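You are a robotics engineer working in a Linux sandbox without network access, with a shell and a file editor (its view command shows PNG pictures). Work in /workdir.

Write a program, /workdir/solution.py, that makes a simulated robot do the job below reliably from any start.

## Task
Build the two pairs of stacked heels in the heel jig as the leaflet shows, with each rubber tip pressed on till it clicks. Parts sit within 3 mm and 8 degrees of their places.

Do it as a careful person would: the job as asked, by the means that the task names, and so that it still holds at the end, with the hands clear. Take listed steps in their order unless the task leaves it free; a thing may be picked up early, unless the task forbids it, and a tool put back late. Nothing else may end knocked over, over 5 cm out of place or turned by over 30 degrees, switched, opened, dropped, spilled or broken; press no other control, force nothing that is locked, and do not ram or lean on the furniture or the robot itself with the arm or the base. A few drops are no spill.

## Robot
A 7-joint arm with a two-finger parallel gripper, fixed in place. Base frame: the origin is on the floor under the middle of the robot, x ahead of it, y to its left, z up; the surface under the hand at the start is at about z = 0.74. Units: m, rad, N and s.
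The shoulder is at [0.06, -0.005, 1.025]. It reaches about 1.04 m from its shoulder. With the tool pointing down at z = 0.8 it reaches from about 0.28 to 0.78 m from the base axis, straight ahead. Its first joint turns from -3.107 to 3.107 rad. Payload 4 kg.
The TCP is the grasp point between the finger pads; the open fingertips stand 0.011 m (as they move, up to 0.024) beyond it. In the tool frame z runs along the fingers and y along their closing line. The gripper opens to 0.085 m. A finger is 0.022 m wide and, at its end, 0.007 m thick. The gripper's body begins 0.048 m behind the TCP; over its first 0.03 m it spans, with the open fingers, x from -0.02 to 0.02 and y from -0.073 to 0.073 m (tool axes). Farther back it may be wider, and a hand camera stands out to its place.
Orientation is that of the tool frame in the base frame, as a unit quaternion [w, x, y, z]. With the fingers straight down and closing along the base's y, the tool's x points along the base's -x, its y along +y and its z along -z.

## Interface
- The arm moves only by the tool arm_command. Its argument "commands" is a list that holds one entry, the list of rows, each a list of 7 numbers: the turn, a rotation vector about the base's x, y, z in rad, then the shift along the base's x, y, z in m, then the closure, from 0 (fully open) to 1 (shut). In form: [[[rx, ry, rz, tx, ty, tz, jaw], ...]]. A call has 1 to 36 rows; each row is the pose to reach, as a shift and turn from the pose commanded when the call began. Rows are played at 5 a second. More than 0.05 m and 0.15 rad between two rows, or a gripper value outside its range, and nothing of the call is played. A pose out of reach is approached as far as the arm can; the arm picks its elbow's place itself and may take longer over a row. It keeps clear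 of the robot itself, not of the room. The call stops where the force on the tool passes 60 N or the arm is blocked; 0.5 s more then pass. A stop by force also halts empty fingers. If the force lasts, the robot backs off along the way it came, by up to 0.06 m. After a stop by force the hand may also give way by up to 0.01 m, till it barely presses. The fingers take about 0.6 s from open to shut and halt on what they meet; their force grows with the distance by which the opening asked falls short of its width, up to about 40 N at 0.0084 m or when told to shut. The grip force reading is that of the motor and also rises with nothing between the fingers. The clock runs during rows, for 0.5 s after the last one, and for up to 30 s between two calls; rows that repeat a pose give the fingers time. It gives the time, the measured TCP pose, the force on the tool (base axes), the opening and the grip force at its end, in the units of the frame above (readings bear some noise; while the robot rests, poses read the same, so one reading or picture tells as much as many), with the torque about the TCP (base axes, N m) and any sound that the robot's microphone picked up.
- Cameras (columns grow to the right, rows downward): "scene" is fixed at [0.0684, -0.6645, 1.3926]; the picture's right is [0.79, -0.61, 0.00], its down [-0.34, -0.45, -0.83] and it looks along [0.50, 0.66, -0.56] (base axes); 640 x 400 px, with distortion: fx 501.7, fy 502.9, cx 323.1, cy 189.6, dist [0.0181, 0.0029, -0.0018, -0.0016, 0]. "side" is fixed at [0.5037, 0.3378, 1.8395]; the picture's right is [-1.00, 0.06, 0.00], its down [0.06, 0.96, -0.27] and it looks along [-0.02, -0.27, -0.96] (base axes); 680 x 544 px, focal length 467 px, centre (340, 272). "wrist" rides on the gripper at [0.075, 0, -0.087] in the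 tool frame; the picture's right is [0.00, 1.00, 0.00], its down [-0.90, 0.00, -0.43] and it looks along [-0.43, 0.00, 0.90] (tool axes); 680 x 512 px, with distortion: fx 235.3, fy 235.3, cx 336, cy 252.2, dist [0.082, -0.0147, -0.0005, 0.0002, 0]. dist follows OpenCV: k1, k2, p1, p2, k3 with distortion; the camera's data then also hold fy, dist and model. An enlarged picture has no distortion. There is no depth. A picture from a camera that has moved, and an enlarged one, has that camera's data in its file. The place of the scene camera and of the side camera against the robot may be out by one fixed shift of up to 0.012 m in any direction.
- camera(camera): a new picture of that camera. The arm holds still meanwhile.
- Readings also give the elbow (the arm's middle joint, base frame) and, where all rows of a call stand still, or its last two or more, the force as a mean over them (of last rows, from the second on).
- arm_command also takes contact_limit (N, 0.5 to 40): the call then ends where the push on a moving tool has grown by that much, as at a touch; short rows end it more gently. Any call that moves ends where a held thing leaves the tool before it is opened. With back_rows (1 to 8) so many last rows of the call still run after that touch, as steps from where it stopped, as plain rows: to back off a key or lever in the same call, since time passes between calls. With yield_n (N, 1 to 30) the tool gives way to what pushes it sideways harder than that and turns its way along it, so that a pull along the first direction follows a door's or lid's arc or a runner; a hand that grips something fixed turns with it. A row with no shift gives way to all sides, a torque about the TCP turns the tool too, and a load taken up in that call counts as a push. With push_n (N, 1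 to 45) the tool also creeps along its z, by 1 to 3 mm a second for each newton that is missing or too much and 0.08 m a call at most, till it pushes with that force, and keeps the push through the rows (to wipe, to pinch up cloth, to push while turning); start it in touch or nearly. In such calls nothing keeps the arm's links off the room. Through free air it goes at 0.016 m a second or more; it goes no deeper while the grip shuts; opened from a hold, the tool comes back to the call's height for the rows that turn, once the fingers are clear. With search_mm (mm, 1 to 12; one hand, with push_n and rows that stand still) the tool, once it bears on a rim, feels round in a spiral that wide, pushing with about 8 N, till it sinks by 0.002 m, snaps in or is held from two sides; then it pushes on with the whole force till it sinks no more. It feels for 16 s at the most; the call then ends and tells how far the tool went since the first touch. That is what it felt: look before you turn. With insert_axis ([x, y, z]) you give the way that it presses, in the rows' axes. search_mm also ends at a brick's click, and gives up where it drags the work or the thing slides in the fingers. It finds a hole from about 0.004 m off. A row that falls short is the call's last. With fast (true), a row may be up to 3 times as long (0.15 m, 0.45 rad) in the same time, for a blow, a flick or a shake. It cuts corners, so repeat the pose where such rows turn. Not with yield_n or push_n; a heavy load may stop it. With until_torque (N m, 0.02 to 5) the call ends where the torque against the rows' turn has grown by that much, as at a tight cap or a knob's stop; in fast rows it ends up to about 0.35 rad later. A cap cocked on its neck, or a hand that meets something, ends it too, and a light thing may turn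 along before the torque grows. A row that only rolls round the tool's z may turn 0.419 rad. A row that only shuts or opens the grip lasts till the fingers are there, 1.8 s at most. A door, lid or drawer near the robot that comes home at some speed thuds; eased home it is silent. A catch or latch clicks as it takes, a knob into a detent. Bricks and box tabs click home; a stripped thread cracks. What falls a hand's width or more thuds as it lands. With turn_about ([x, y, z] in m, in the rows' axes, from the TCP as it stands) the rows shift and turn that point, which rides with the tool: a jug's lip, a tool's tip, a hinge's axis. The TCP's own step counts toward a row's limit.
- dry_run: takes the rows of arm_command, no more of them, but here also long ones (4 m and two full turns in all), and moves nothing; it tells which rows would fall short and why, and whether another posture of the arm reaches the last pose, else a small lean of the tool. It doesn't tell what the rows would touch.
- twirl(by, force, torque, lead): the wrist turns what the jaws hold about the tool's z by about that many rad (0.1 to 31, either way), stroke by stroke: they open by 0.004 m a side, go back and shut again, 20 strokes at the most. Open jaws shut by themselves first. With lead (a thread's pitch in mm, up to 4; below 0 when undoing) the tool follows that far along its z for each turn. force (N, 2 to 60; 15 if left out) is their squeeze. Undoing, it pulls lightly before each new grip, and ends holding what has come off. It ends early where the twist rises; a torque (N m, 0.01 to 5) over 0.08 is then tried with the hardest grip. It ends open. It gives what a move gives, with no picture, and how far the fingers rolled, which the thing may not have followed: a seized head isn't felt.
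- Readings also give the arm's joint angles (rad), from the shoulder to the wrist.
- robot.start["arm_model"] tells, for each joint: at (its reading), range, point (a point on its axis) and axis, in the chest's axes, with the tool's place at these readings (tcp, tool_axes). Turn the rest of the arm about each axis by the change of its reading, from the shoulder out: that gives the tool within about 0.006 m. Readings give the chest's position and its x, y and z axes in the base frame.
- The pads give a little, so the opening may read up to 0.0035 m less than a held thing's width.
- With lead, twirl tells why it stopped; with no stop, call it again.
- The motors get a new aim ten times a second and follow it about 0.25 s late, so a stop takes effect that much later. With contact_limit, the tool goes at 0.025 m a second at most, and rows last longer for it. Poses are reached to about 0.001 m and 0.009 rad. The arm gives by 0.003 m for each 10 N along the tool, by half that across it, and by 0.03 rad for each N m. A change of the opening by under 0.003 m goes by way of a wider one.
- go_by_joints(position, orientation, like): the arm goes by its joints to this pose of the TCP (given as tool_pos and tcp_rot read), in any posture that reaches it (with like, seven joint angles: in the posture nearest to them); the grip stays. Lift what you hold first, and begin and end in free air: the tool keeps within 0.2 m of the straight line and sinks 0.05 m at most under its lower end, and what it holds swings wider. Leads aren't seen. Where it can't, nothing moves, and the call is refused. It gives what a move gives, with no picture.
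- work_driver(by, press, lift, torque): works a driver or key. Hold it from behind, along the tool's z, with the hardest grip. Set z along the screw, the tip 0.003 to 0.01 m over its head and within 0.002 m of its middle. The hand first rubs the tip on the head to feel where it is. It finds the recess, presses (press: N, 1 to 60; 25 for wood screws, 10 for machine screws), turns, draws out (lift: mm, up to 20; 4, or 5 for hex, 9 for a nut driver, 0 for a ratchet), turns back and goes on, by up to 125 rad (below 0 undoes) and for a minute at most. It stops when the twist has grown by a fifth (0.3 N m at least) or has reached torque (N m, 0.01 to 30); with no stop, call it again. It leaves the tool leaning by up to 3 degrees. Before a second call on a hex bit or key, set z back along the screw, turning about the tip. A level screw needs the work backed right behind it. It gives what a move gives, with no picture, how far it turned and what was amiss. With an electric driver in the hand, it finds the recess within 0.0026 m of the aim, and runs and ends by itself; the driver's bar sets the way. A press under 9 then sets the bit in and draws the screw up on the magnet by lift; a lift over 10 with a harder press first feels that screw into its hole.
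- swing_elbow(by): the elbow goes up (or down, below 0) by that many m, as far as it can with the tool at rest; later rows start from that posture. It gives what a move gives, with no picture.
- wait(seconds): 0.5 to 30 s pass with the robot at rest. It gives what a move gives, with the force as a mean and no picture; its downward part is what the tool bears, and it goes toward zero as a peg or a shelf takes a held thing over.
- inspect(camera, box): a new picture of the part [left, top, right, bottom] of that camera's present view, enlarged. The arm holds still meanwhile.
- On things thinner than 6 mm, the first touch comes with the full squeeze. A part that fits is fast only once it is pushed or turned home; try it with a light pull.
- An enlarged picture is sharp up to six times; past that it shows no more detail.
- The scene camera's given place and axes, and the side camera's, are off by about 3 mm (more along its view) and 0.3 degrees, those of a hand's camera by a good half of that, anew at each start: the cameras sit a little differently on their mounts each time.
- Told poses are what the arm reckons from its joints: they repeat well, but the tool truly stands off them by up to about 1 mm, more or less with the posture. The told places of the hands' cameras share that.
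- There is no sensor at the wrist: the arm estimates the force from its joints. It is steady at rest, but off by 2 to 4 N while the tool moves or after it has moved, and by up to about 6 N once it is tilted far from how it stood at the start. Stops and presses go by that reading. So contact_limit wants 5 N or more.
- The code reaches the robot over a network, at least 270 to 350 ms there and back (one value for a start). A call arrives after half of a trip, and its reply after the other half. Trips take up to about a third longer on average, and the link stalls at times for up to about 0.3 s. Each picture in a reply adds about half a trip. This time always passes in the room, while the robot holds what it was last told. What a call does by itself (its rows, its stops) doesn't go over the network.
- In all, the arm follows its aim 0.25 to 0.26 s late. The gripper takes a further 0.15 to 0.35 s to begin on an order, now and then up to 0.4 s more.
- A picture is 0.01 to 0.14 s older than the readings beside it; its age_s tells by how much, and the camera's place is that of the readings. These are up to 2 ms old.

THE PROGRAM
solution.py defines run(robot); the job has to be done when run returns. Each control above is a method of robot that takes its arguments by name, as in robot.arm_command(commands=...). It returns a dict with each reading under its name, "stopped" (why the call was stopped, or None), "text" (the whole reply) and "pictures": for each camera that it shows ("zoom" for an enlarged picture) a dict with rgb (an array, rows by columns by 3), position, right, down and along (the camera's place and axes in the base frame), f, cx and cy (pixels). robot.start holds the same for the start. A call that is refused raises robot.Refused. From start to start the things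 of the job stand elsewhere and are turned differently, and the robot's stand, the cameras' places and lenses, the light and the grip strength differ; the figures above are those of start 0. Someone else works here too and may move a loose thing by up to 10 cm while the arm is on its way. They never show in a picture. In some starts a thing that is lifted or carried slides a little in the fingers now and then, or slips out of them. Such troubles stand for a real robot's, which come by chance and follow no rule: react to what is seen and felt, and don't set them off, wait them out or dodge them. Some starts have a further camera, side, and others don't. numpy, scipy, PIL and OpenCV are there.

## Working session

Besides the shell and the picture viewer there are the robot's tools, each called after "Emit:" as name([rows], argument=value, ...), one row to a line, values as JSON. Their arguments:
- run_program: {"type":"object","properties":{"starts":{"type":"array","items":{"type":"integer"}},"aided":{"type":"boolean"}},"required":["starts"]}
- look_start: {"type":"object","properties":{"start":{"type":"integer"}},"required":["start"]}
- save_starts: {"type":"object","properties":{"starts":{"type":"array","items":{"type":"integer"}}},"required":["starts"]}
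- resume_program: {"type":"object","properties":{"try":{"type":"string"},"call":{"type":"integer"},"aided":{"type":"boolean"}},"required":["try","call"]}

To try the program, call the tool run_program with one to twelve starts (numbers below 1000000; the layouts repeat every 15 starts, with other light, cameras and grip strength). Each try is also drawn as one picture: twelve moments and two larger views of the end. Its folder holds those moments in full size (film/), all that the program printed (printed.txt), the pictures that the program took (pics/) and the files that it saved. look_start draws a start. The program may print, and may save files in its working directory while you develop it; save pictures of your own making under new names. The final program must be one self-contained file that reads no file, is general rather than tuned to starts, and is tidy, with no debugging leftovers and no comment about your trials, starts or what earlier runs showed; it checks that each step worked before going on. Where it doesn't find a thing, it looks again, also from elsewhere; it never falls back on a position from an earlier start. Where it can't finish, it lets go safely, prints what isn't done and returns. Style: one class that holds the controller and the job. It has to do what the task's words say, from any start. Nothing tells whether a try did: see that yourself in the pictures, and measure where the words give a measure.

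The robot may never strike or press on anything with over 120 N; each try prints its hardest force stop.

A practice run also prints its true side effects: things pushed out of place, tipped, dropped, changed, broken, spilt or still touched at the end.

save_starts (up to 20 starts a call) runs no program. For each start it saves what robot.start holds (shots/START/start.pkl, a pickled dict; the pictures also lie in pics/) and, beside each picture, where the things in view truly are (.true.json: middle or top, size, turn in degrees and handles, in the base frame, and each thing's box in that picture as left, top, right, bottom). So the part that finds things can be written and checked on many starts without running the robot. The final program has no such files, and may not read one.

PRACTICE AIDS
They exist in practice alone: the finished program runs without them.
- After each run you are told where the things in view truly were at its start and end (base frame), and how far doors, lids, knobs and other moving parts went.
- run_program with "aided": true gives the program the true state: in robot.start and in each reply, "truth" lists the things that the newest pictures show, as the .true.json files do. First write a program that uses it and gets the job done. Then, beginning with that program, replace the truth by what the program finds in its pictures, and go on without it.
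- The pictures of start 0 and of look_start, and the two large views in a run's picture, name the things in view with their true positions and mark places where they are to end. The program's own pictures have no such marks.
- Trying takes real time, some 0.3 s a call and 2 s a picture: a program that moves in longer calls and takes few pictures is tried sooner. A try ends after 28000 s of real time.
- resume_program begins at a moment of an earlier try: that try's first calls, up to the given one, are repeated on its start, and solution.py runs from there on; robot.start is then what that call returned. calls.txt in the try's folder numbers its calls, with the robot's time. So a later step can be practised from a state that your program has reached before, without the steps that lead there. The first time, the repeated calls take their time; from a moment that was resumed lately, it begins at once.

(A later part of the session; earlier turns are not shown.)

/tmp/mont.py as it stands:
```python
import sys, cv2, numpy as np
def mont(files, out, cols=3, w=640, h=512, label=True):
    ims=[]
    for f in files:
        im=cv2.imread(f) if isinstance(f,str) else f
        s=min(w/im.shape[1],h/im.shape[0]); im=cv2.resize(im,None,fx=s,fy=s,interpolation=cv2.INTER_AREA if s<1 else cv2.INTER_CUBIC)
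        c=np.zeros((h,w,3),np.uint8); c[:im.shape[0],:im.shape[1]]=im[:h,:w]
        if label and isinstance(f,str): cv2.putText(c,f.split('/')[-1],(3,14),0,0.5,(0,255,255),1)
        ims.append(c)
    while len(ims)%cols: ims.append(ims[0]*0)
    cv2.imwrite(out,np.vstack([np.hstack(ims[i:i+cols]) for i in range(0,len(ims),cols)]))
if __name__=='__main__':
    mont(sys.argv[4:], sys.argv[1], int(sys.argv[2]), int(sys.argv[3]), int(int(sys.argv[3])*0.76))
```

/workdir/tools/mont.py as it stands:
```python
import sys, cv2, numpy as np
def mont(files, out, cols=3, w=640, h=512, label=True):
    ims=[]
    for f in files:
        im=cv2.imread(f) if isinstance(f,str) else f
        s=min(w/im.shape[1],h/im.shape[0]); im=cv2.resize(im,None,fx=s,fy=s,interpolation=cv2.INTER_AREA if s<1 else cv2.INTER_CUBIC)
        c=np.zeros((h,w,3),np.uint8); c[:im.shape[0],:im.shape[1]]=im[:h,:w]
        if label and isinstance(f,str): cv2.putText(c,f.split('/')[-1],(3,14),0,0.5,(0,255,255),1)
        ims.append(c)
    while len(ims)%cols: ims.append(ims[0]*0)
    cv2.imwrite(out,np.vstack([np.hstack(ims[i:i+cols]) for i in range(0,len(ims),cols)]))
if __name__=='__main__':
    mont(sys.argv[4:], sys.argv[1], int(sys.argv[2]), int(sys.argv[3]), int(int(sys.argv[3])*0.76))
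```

View /tmp/a.png

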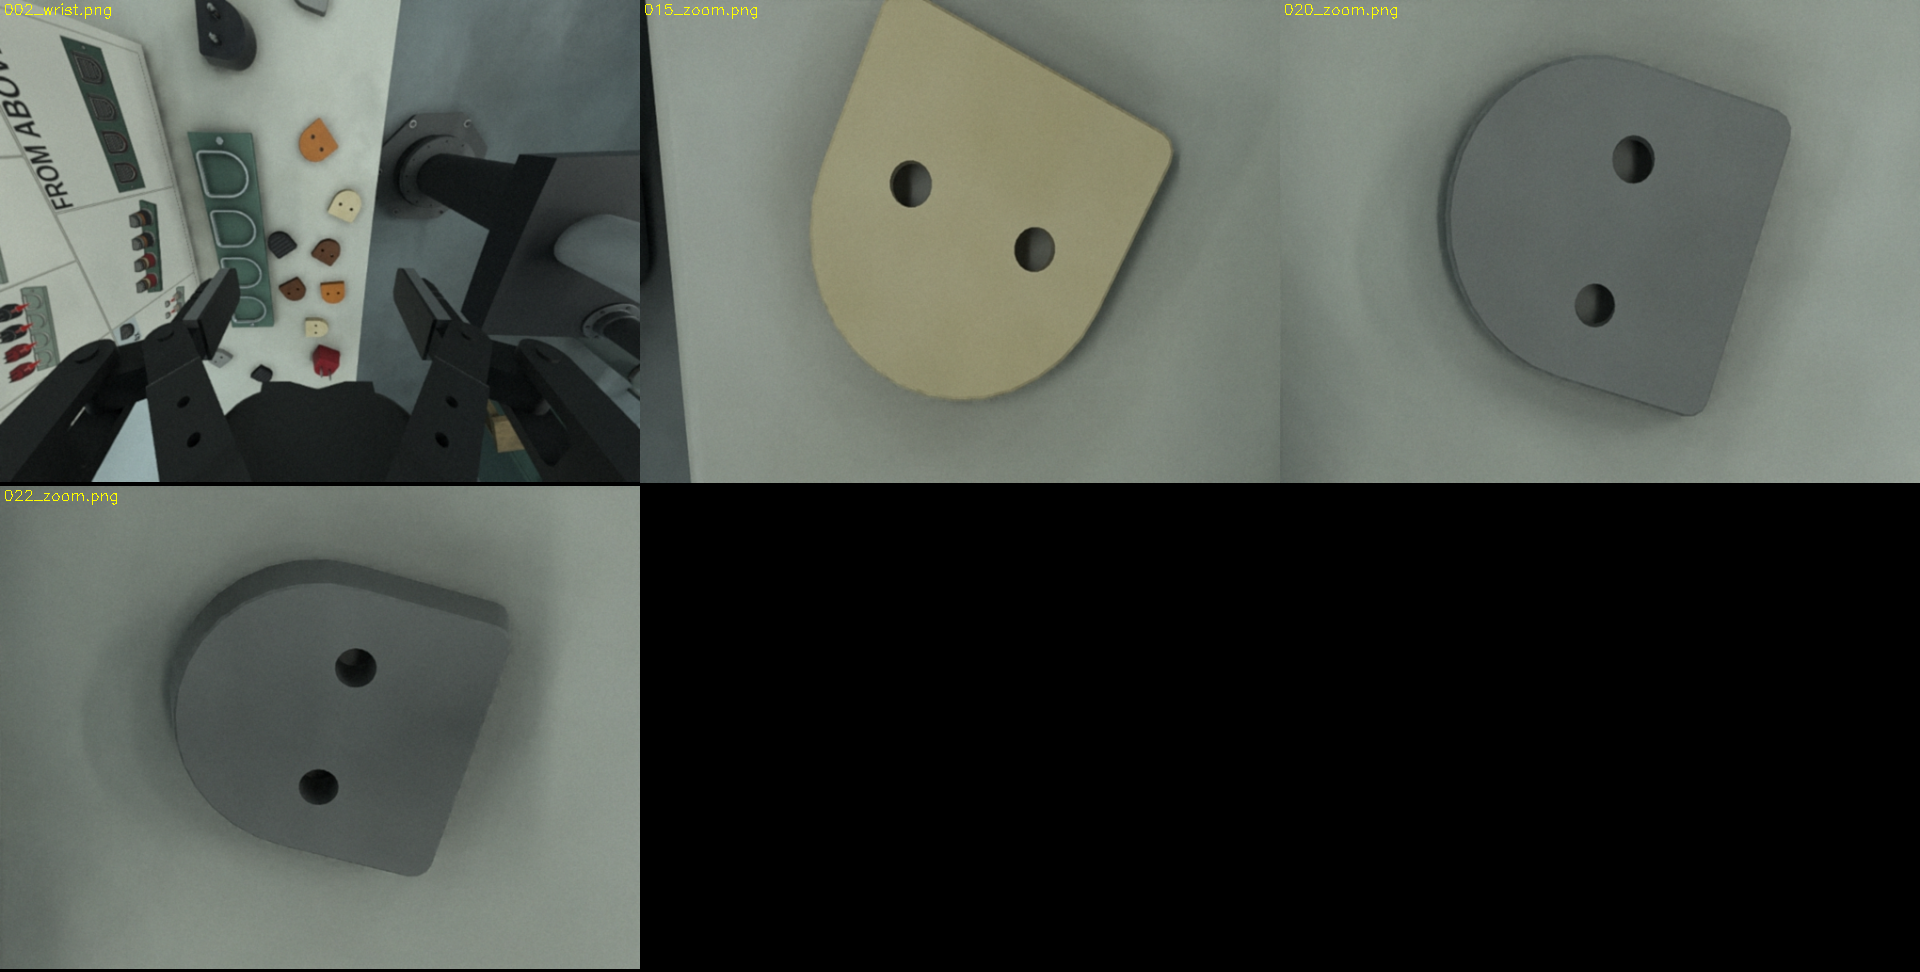

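View /tmp/b.png

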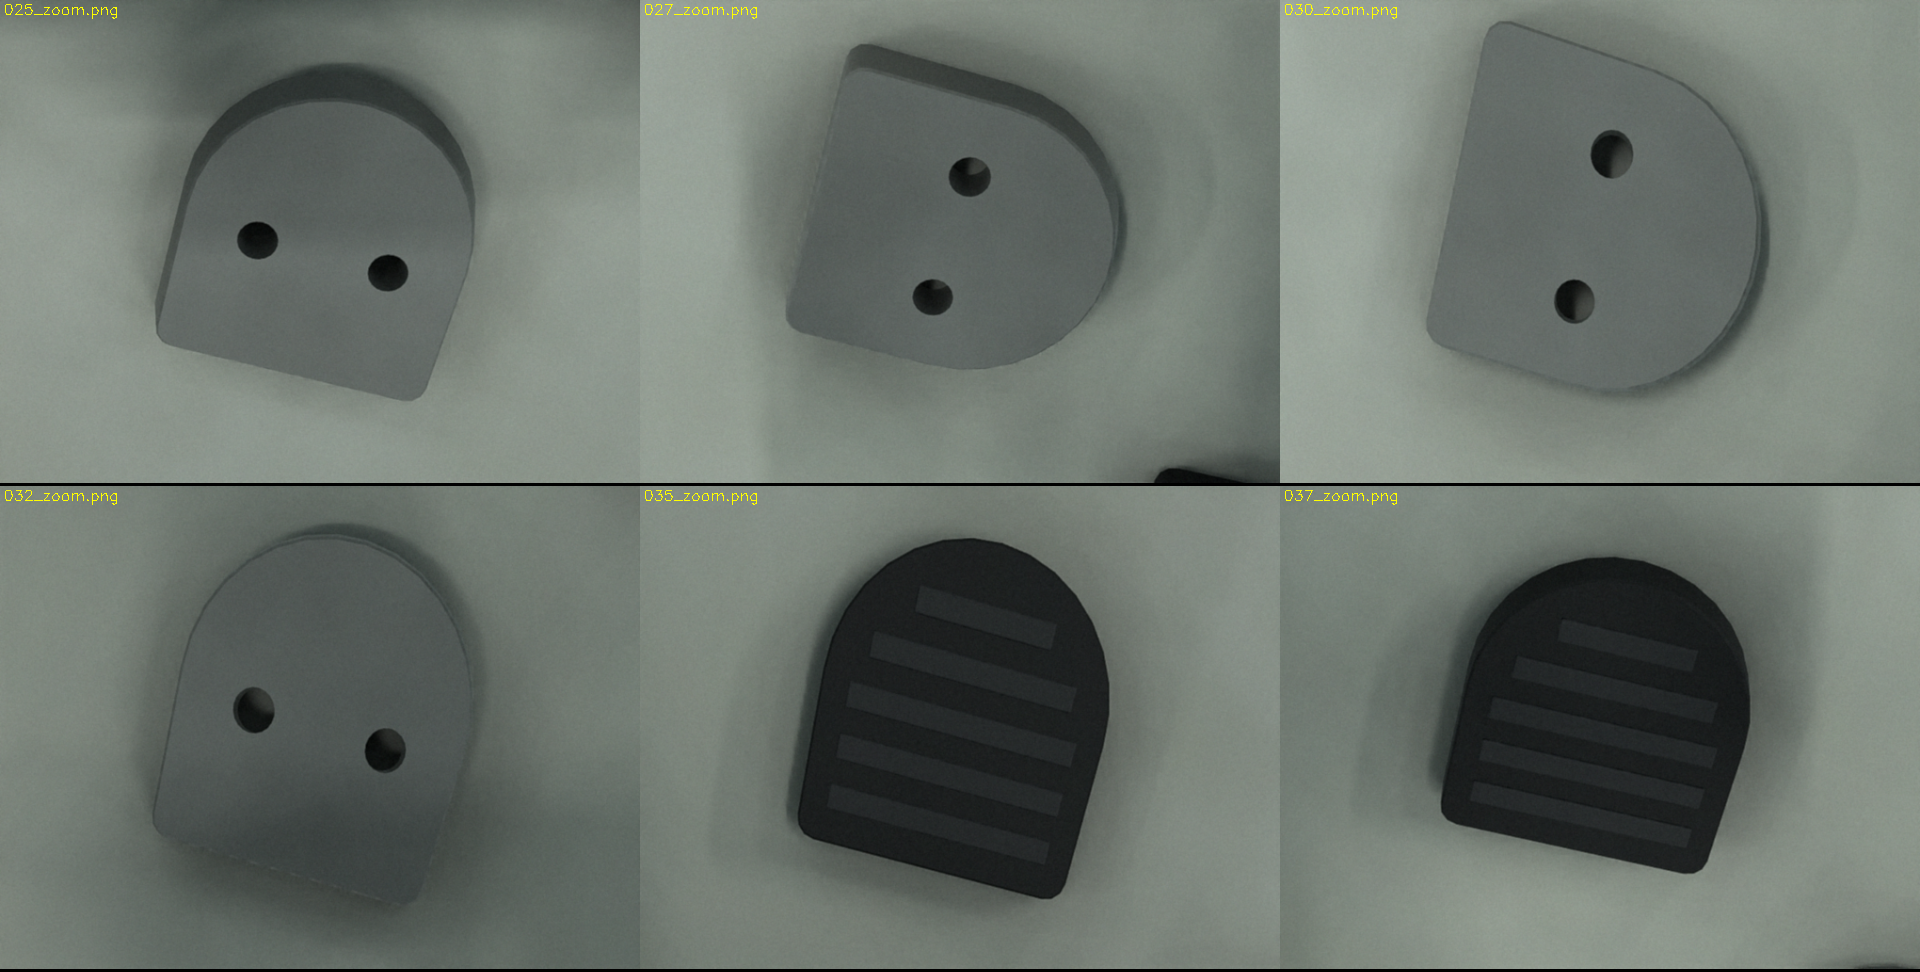

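```bash
cd /workdir; d=runs/004_start0; ls $d/pics/*.png | tail -15; python3 tools/mont.py /tmp/a.png 3 640 $(ls $d/pics/*.png | tail -14 | head -12)
```

```text
runs/004_start0/pics/047_zoom.png
runs/004_start0/pics/050_zoom.png
runs/004_start0/pics/052_zoom.png
runs/004_start0/pics/055_zoom.png
runs/004_start0/pics/057_zoom.png
runs/004_start0/pics/060_zoom.png
runs/004_start0/pics/062_zoom.png
runs/004_start0/pics/065_zoom.png
runs/004_start0/pics/067_zoom.png
runs/004_start0/pics/069_zoom.png
runs/004_start0/pics/074_zoom.png
runs/004_start0/pics/076_zoom.png
runs/004_start0/pics/077_wrist.png
runs/004_start0/pics/078_zoom.png
runs/004_start0/pics/079_zoom.png
```

View /tmp/a.png

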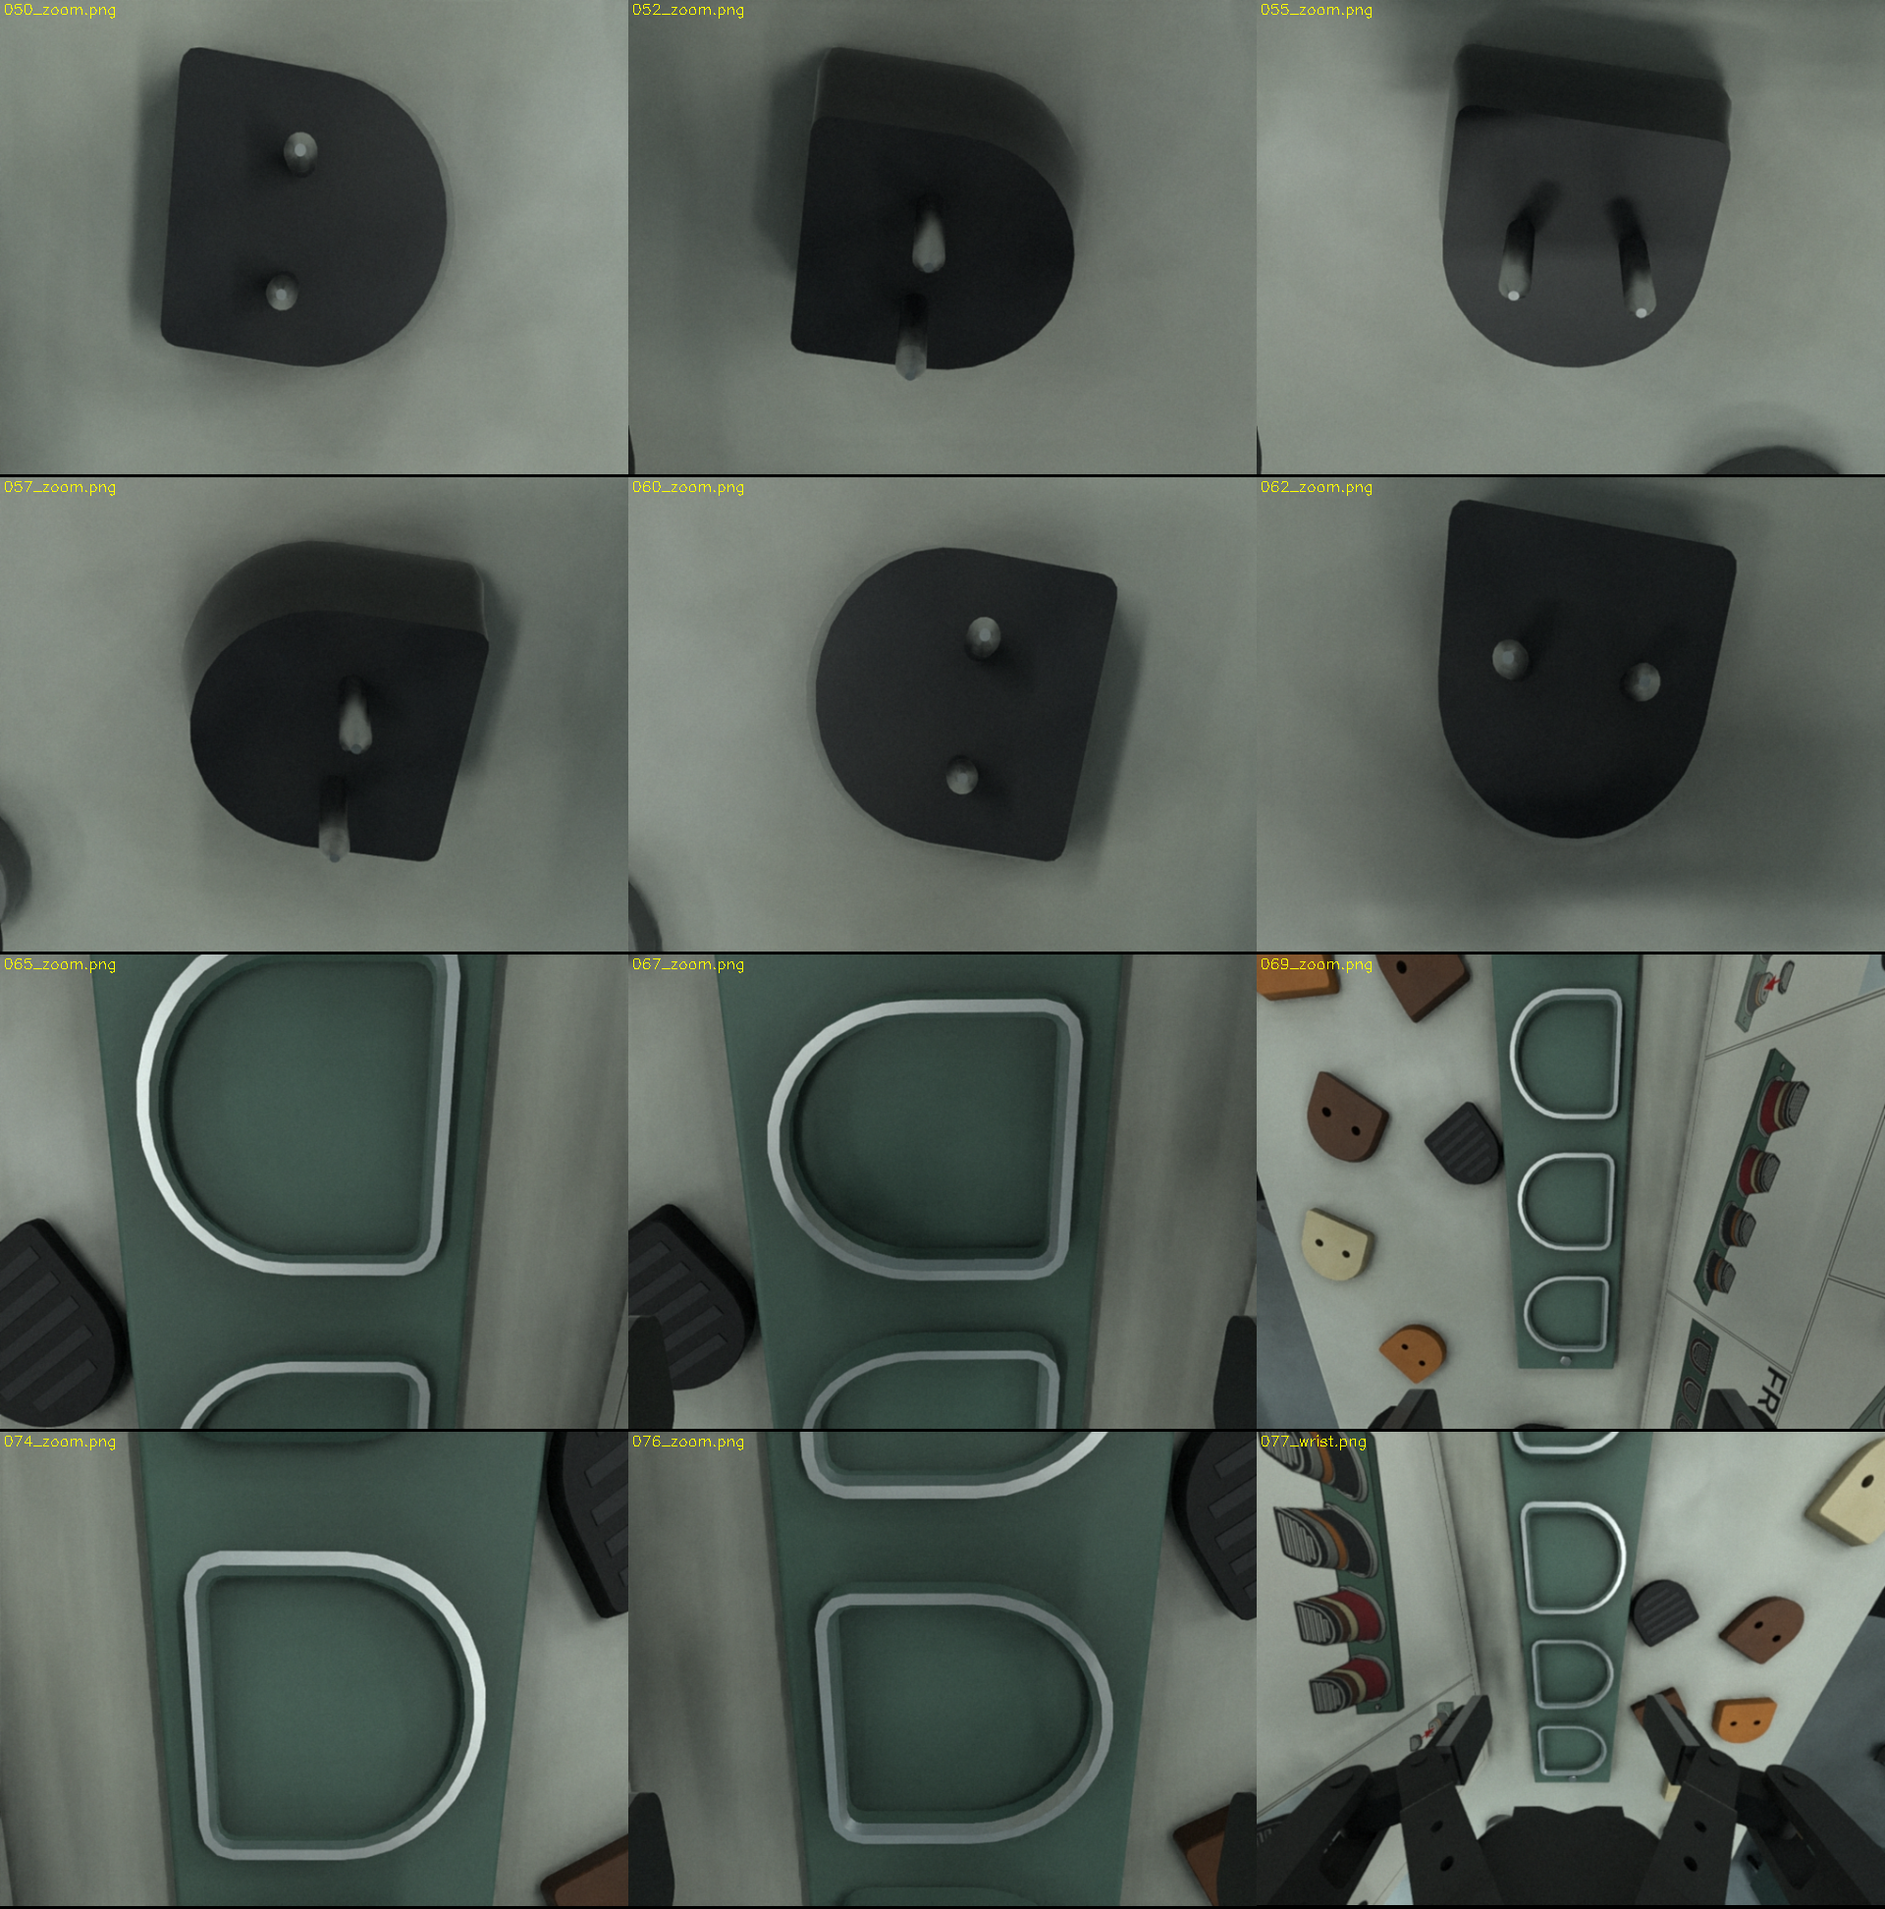

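```bash
cd /workdir; cat > tools/geo.py <<'EOF'
import numpy as np, cv2, pickle
from scipy.spatial.transform import Rotation as Rot
from scipy.ndimage import map_coordinates, gaussian_filter
from scipy.optimize import least_squares
def cam_of(pic, he=np.zeros(6)):
    A=np.array([pic['right'],pic['down'],pic['along']])
    u,_,vt=np.linalg.svd(A); A=u@vt
    c=pic['position']+A.T@he[:3]
    A=Rot.from_rotvec(he[3:]).as_matrix().T@A
    return c,A,pic['f'],np.array([pic['cx'],pic['cy']])
def proj(cam,X):
    c,A,f,pp=cam
    v=(X-c)@A.T
    return v[...,:2]/v[...,2:]*f+pp
def rect(pic,cx,cy,z,yaw,half=0.04,res=0.00015,he=np.zeros(6)):
    g=np.arange(-half,half,res)
    U,V=np.meshgrid(g,-g)
    c,s=np.cos(yaw),np.sin(yaw)
    X=np.stack([cx+c*U-s*V,cy+s*U+c*V,U*0+z],-1)
    uv=proj(cam_of(pic,he),X).astype(np.float32)
    return cv2.remap(pic['rgb'],uv[...,0],uv[...,1],cv2.INTER_LINEAR)
EOF
cat > /tmp/r.py <<'EOF'
import sys; sys.path.insert(0,'tools')
from geo import *; from mont import mont
L=pickle.load(open('runs/004_start0/log.pkl','rb'))
def grid(im,half=0.04,res=0.00015):
    im=np.clip(im.astype(float)*1.6,0,255).astype(np.uint8)[...,::-1].copy()
    for k in np.arange(-0.03,0.031,0.01):
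        p=int(round((k+half)/res)); im[p,::4]=(0,255,255); im[::4,p]=(0,255,255)
    return im
P={'cream':(0.451,-0.068,0.749,-25),'tip':(0.554,-0.383,0.749,-14),'core':(0.597,-0.264,0.772,-99)}
ims=[]
for t,(x,y,z,a) in P.items():
    for e in [e for e in L if e['tag']==t][:4]:
        ims.append(grid(rect(e['pic'],x,y,z,np.radians(a))))
mont(ims,'/tmp/a.png',4,480,480)
EOF
python3 /tmp/r.py
```

```text
(no output)
```

View /tmp/a.png

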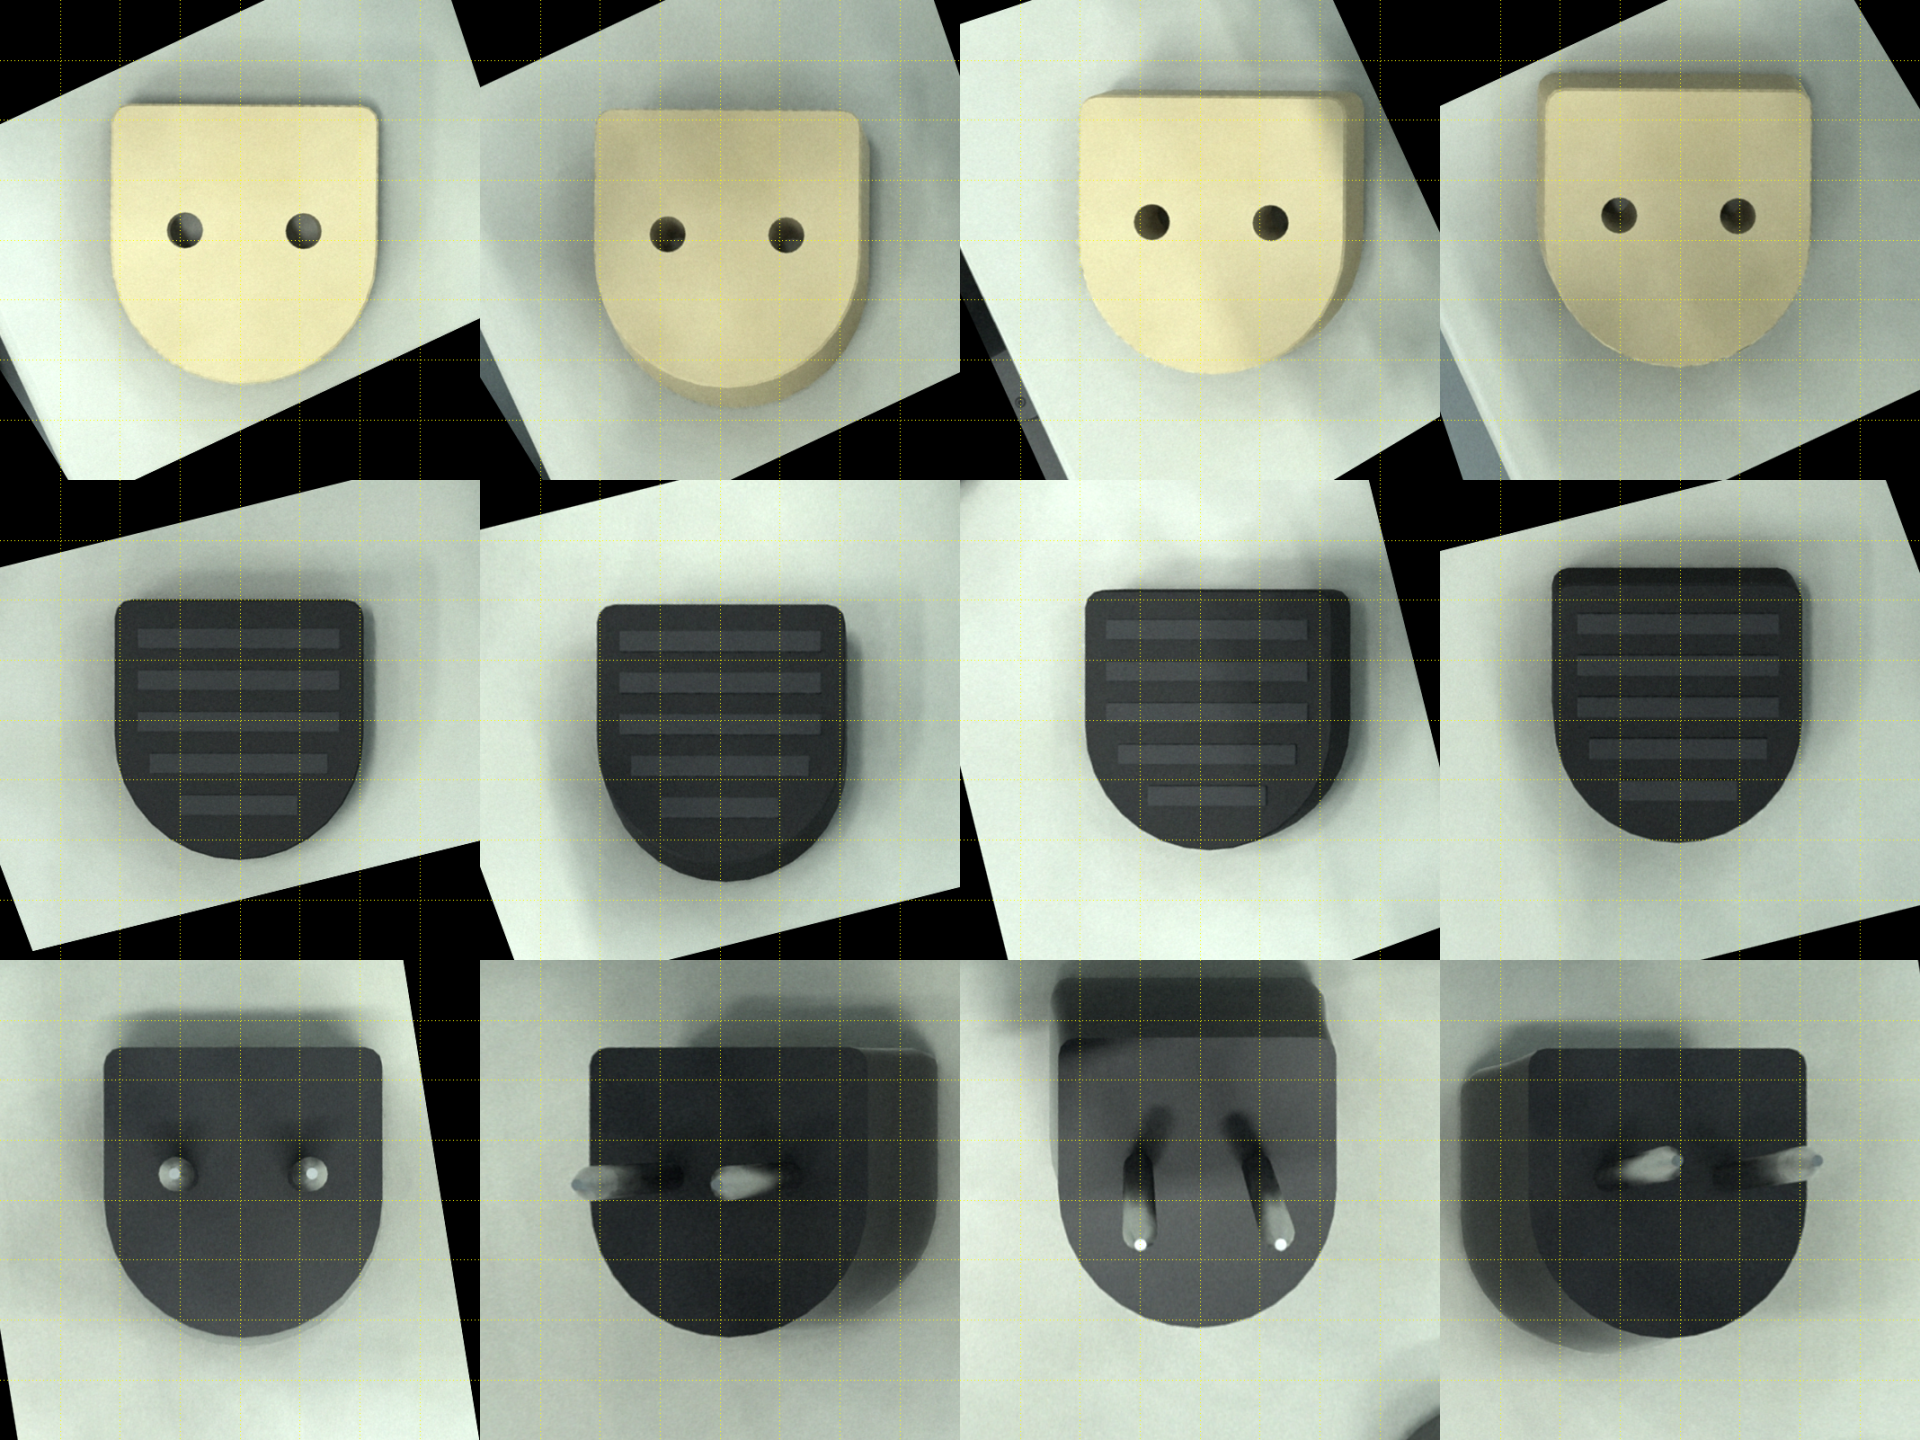

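```bash
cd /workdir; cat >> tools/geo.py <<'EOF'

def dshape(a,yf,yr,rc,z,n=(14,6,24,2)):
    P=[];N=[]
    for t in np.linspace(-1,1,n[0]): P.append((t*(a-rc-0.001),yf));N.append((0,1))
    for s in (-1,1):
        for t in np.linspace(0,1,n[1]): P.append((s*a,(yr+a)*(1-t)+(yf-rc-0.001)*t));N.append((s,0))
    for t in np.linspace(0,np.pi,n[2]+2)[1:-1]: P.append((a*np.cos(t),yr+a-a*np.sin(t)));N.append((np.cos(t),-np.sin(t)))
    P=np.array(P);N=np.array(N,float)
    return np.c_[P,np.full(len(P),z)],np.c_[N,np.zeros(len(P))]
def circle(x,y,r,z,n=16):
    t=np.arange(n)*2*np.pi/n
    N=np.c_[np.cos(t),np.sin(t),0*t]
    return N*r+[x,y,z],N
def place(P,N,pose):
    R=Rot.from_rotvec([0,0,pose[3]]).as_matrix()
    return P@R.T+pose[:3],N@R.T
def prep(pic,s=1.0):
    return cv2.GaussianBlur(np.log(pic['rgb'].astype(np.float32)+12),(0,0),s)
def edges(img,cam,X,N,rng,sign=0):
    T=np.cross([0,0,1.],N)
    u=proj(cam,X); t=proj(cam,X+1e-4*T)-u; t/=np.linalg.norm(t,axis=1)[:,None]
    n=np.c_[t[:,1],-t[:,0]]; n*=np.sign(((proj(cam,X+1e-4*N)-u)*n).sum(1))[:,None]
    k=np.arange(-rng-1,rng+1.01,0.5)
    prof=0
    for o in (-2,0,2):
        S=(u[:,None]+k[None,:,None]*n[:,None]+o*t[:,None]).astype(np.float32)
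        prof=prof+cv2.remap(img,S[...,0],S[...,1],cv2.INTER_LINEAR,borderMode=cv2.BORDER_REPLICATE)/3
    g=prof[:,2:]-prof[:,:-2]; k=k[1:-1]
    m=np.linalg.norm(g,axis=2)
    if np.any(sign): m=np.where(g.sum(2)*np.reshape(sign,(-1,1))>=0,m,0)
    pk=(m[:,1:-1]>=m[:,:-2])&(m[:,1:-1]>=m[:,2:])
    i=np.argmax(pk*m[:,1:-1]*np.exp(-(k[1:-1]/rng)**2),1)+1
    r=np.arange(len(u)); a,b,c=m[r,i-1],m[r,i],m[r,i+1]
    d=k[i]+0.5*np.clip(0.5*(a-c)/np.minimum(a-2*b+c,-1e-9),-1,1)
    ok=(u[:,0]>5)&(u[:,1]>5)&(u[:,0]<img.shape[1]-5)&(u[:,1]<img.shape[0]-5)
    return u+d[:,None]*n,n,b*ok
EOF
cat > /tmp/ba.py <<'EOF'
import sys; sys.path.insert(0,'tools')
from geo import *; from mont import mont
L=[e for e in pickle.load(open('runs/004_start0/log.pkl','rb')) if e['tag'] in('cream','grey','tip','core')]
for e in L: e['img']=prep(e['pic'])
par=dict(he=[0,0,0,0,0,0.],
 cream=[451,-68,0,-25*17.45],grey=[505,-312,0,74*17.45],tip=[554,-383,0,-14*17.45],core=[597,-264,0,-99*17.45],
 screamt=[22.3,21,-25.5,749],sgreyt=[21.3,20,-24.5,749],stipt=[20.5,19,-24,749],scoret=[23.2,21.5,-26.5,771],
 screamb=[23.5,22,-27,740],sgreyb=[22.5,21,-26,740],stipb=[21.5,20,-25,740],scoreb=[27,22,-34,740],
 hole=[10,3.0],pin=[10,0.9,795])
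for k,off in (('cream',2.5),('grey',2.5),('tip',2.5),('core',6)):
    a=par[k][3]/1000; par[k][0]-=off*np.sin(a); par[k][1]+=off*np.cos(a)
for i in range(len(L)): par['v%d'%i]=[0,0,0.]
keys=list(par); sz=np.cumsum([0]+[len(par[k]) for k in keys])
x0=np.concatenate([par[k] for k in keys]).astype(float)
def un(x): return {k:x[sz[i]:sz[i+1]]/1000 for i,k in enumerate(keys)}
def model(p,i):
    e=L[i];t=e['tag']
    a=p['s%st'%t];b=p['s%sb'%t]
    parts=[dshape(a[0],a[1],a[2],0.003,a[3]),dshape(b[0],b[1],b[2],0.003,b[3])]
    if t in('cream','grey'): parts+=[circle(s*p['hole'][0],0,p['hole'][1],a[3]) for s in(-1,1)]
    if t=='core': parts+=[circle(s*p['pin'][0],0,p['pin'][1],p['pin'][2]) for s in(-1,1)]
    P=np.vstack([q[0] for q in parts]);N=np.vstack([q[1] for q in parts]);g=np.concatenate([[j]*len(q[0]) for j,q in enumerate(parts)])
    pose=p[t].copy();pose[2]=0;pose[:3]+=p['v%d'%i]
    return *place(P,N,pose),g
x=x0.copy()
for it,rng in enumerate((16,12,8,6,4,3,3,3)):
    p=un(x);obs=[]
    for i,e in enumerate(L):
        cam=cam_of(e['pic'],p['he']);X,N,g=model(p,i)
        u,n,s=edges(e['img'],cam,X,N,rng if it<4 else rng)
        top=X[g==0];bot=X[g==1];gap=((proj(cam,bot)-proj(cam,top))*n[g==0]).sum(1)
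        w=np.minimum(s/0.05,1)
        w[g==1]*=(gap>6); w[g==0]*=(gap>6)|(gap<-1)|(it<2)
        if e['tag']=='core': w[g>1]*=(it>3)*1.0
        obs.append((u,n,w))
    def res(x):
        p=un(x);r=[]
        for i,e in enumerate(L):
            X,N,g=model(p,i);u,n,w=obs[i]
            r.append(w*((proj(cam_of(e['pic'],p['he']),X)-u)*n).sum(1))
        pr=np.concatenate([(p['v%d'%i]*1000*(10 if it<3 else 3)) for i in range(len(L))])
        fix=[(p['s%sb'%t][3]-0.74)*3e4 for t in('cream','grey','tip','core')]+[(p['stipt'][1]+p['stipt'][2]+0.005)*1e4]
        return np.concatenate(r+[pr,fix,(x-x0)*(0.03 if it>2 else 0.5)])
    x=least_squares(res,x,loss='soft_l1',f_scale=0.7,max_nfev=8).x
    print(it,np.sqrt(np.median(res(x)**2)))
p=un(x)
for k in keys: print(k,(p[k]*1000).round(2))
ims=[]
for i,e in enumerate(L):
    im=np.clip(e['pic']['rgb'][...,::-1]*1.6,0,255).astype(np.uint8).copy();X,N,g=model(p,i)
    for q,w in zip(proj(cam_of(e['pic'],p['he']),X),obs[i][2]): cv2.circle(im,(int(round(q[0])),int(round(q[1]))),2,(0,255,0) if w>0 else (0,0,255),-1)
    ims.append(im)
mont([ims[k] for k in (1,2,8,9,13,14,18,19,20,21,22,23)],'/tmp/a.png',4,480,362)
EOF
time python3 /tmp/ba.py
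```

```text
0 0.7362996885048313
1 0.17330391820106703
2 0.033014451867664066
3 0.005846591947010099
4 0.03867408132668931
5 0.04118971220108181
6 0.04038438041057068
7 0.04327585059718921
he [ 0.21  1.07 -0.89 -1.61 -1.49 -0.8 ]
cream [ 452.43  -66.05    0.   -442.54]
grey [ 503.24 -311.74   -0.   1294.67]
tip [ 554.29 -381.08    0.   -245.28]
core [  602.24  -264.54     0.   -1726.01]
screamt [ 22.26  20.93 -25.6  748.8 ]
sgreyt [ 21.45  20.66 -23.84 748.55]
stipt [ 20.75  19.16 -24.16 749.03]
scoret [ 23.5   20.52 -28.34 771.37]
screamb [ 23.48  21.96 -26.91 740.  ]
sgreyb [ 22.5   22.93 -25.66 740.  ]
stipb [ 21.47  19.64 -25.09 740.  ]
scoreb [ 26.78  22.44 -33.08 740.  ]
hole [10.    2.96]
pin [  9.84   0.85 796.34]
v0 [ 0.01  0.09 -0.07]
v1 [ 0.05 -0.27  0.43]
v2 [-0.12  0.03 -0.16]
v3 [-0.06  0.31 -0.14]
v4 [ 0.05 -0.03 -0.06]
v5 [ 0.06 -0.11 -0.22]
v6 [ 0.08 -0.01 -0.09]
v7 [ 0.2  -0.25  0.16]
v8 [-0.23  0.1  -0.3 ]
v9 [ 0.17 -0.01  0.08]
v10 [-0.35 -0.01  0.13]
v11 [-0.01  0.11  0.27]
v12 [-0.12 -0.06  1.28]
v13 [-0.09  0.15 -0.52]
v14 [-0.22  0.17 -0.69]
v15 [ 0.15 -0.02 -0.23]
v16 [ 0.05 -0.08  0.84]
v17 [ 0.25 -0.12  0.94]
v18 [ 0.04  0.05 -0.1 ]
v19 [-0.2   0.03  0.1 ]
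v20 [0.01 0.05 0.55]
v21 [0.09 0.08 0.07]
v22 [-0.07 -0.16 -0.33]
v23 [ 0.09 -0.07 -0.09]
real	0m58.847s
user	1m1.657s
sys	0m0.518s
```

View /tmp/a.png

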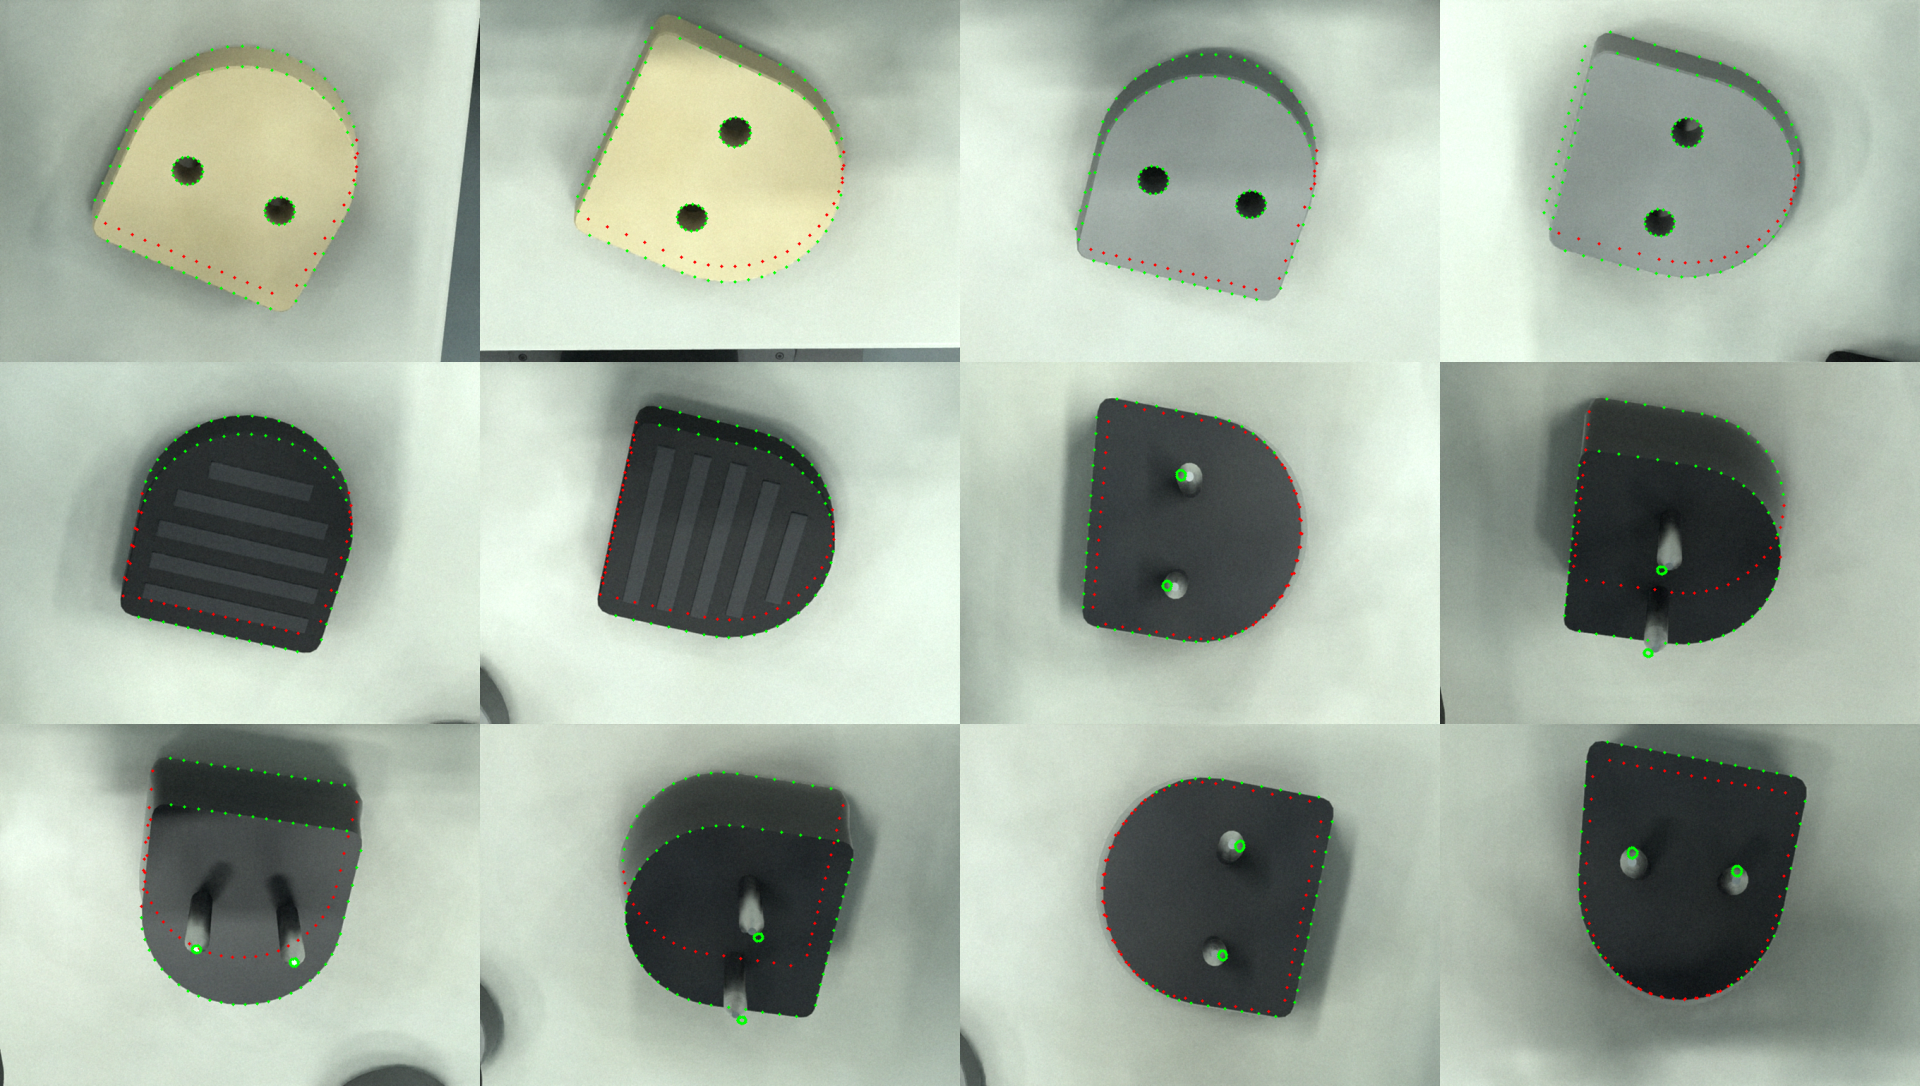

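```bash
cd /workdir; cat > /tmp/ba2.py <<'EOF'
import sys; sys.path.insert(0,'tools')
from geo import *; from mont import mont
L=[e for e in pickle.load(open('runs/004_start0/log.pkl','rb')) if e['tag']=='jig']
he=np.array([0.21,1.07,-0.89,-1.61,-1.49,-0.8])/1000
def grid(im,half,res):
    im=np.clip(im.astype(float)*1.6,0,255).astype(np.uint8)[...,::-1].copy()
    for k in np.arange(-half+0.01,half-0.001,0.01):
        p=int(round((k+half)/res)); im[p,::4]=(0,255,255); im[::4,p]=(0,255,255)
    return im
ims=[grid(rect(e['pic'],0.635,0.05,0.756,-np.pi/2,0.06,0.0002,he),0.06,0.0002) for e in L]
ims.append(grid(rect(L[2]['pic'],0.635,0.0,0.756,-np.pi/2,0.18,0.0006,he),0.18,0.0006))
mont(ims,'/tmp/a.png',3,600,600)
EOF
python3 /tmp/ba2.py
```

```text
(no output)
```

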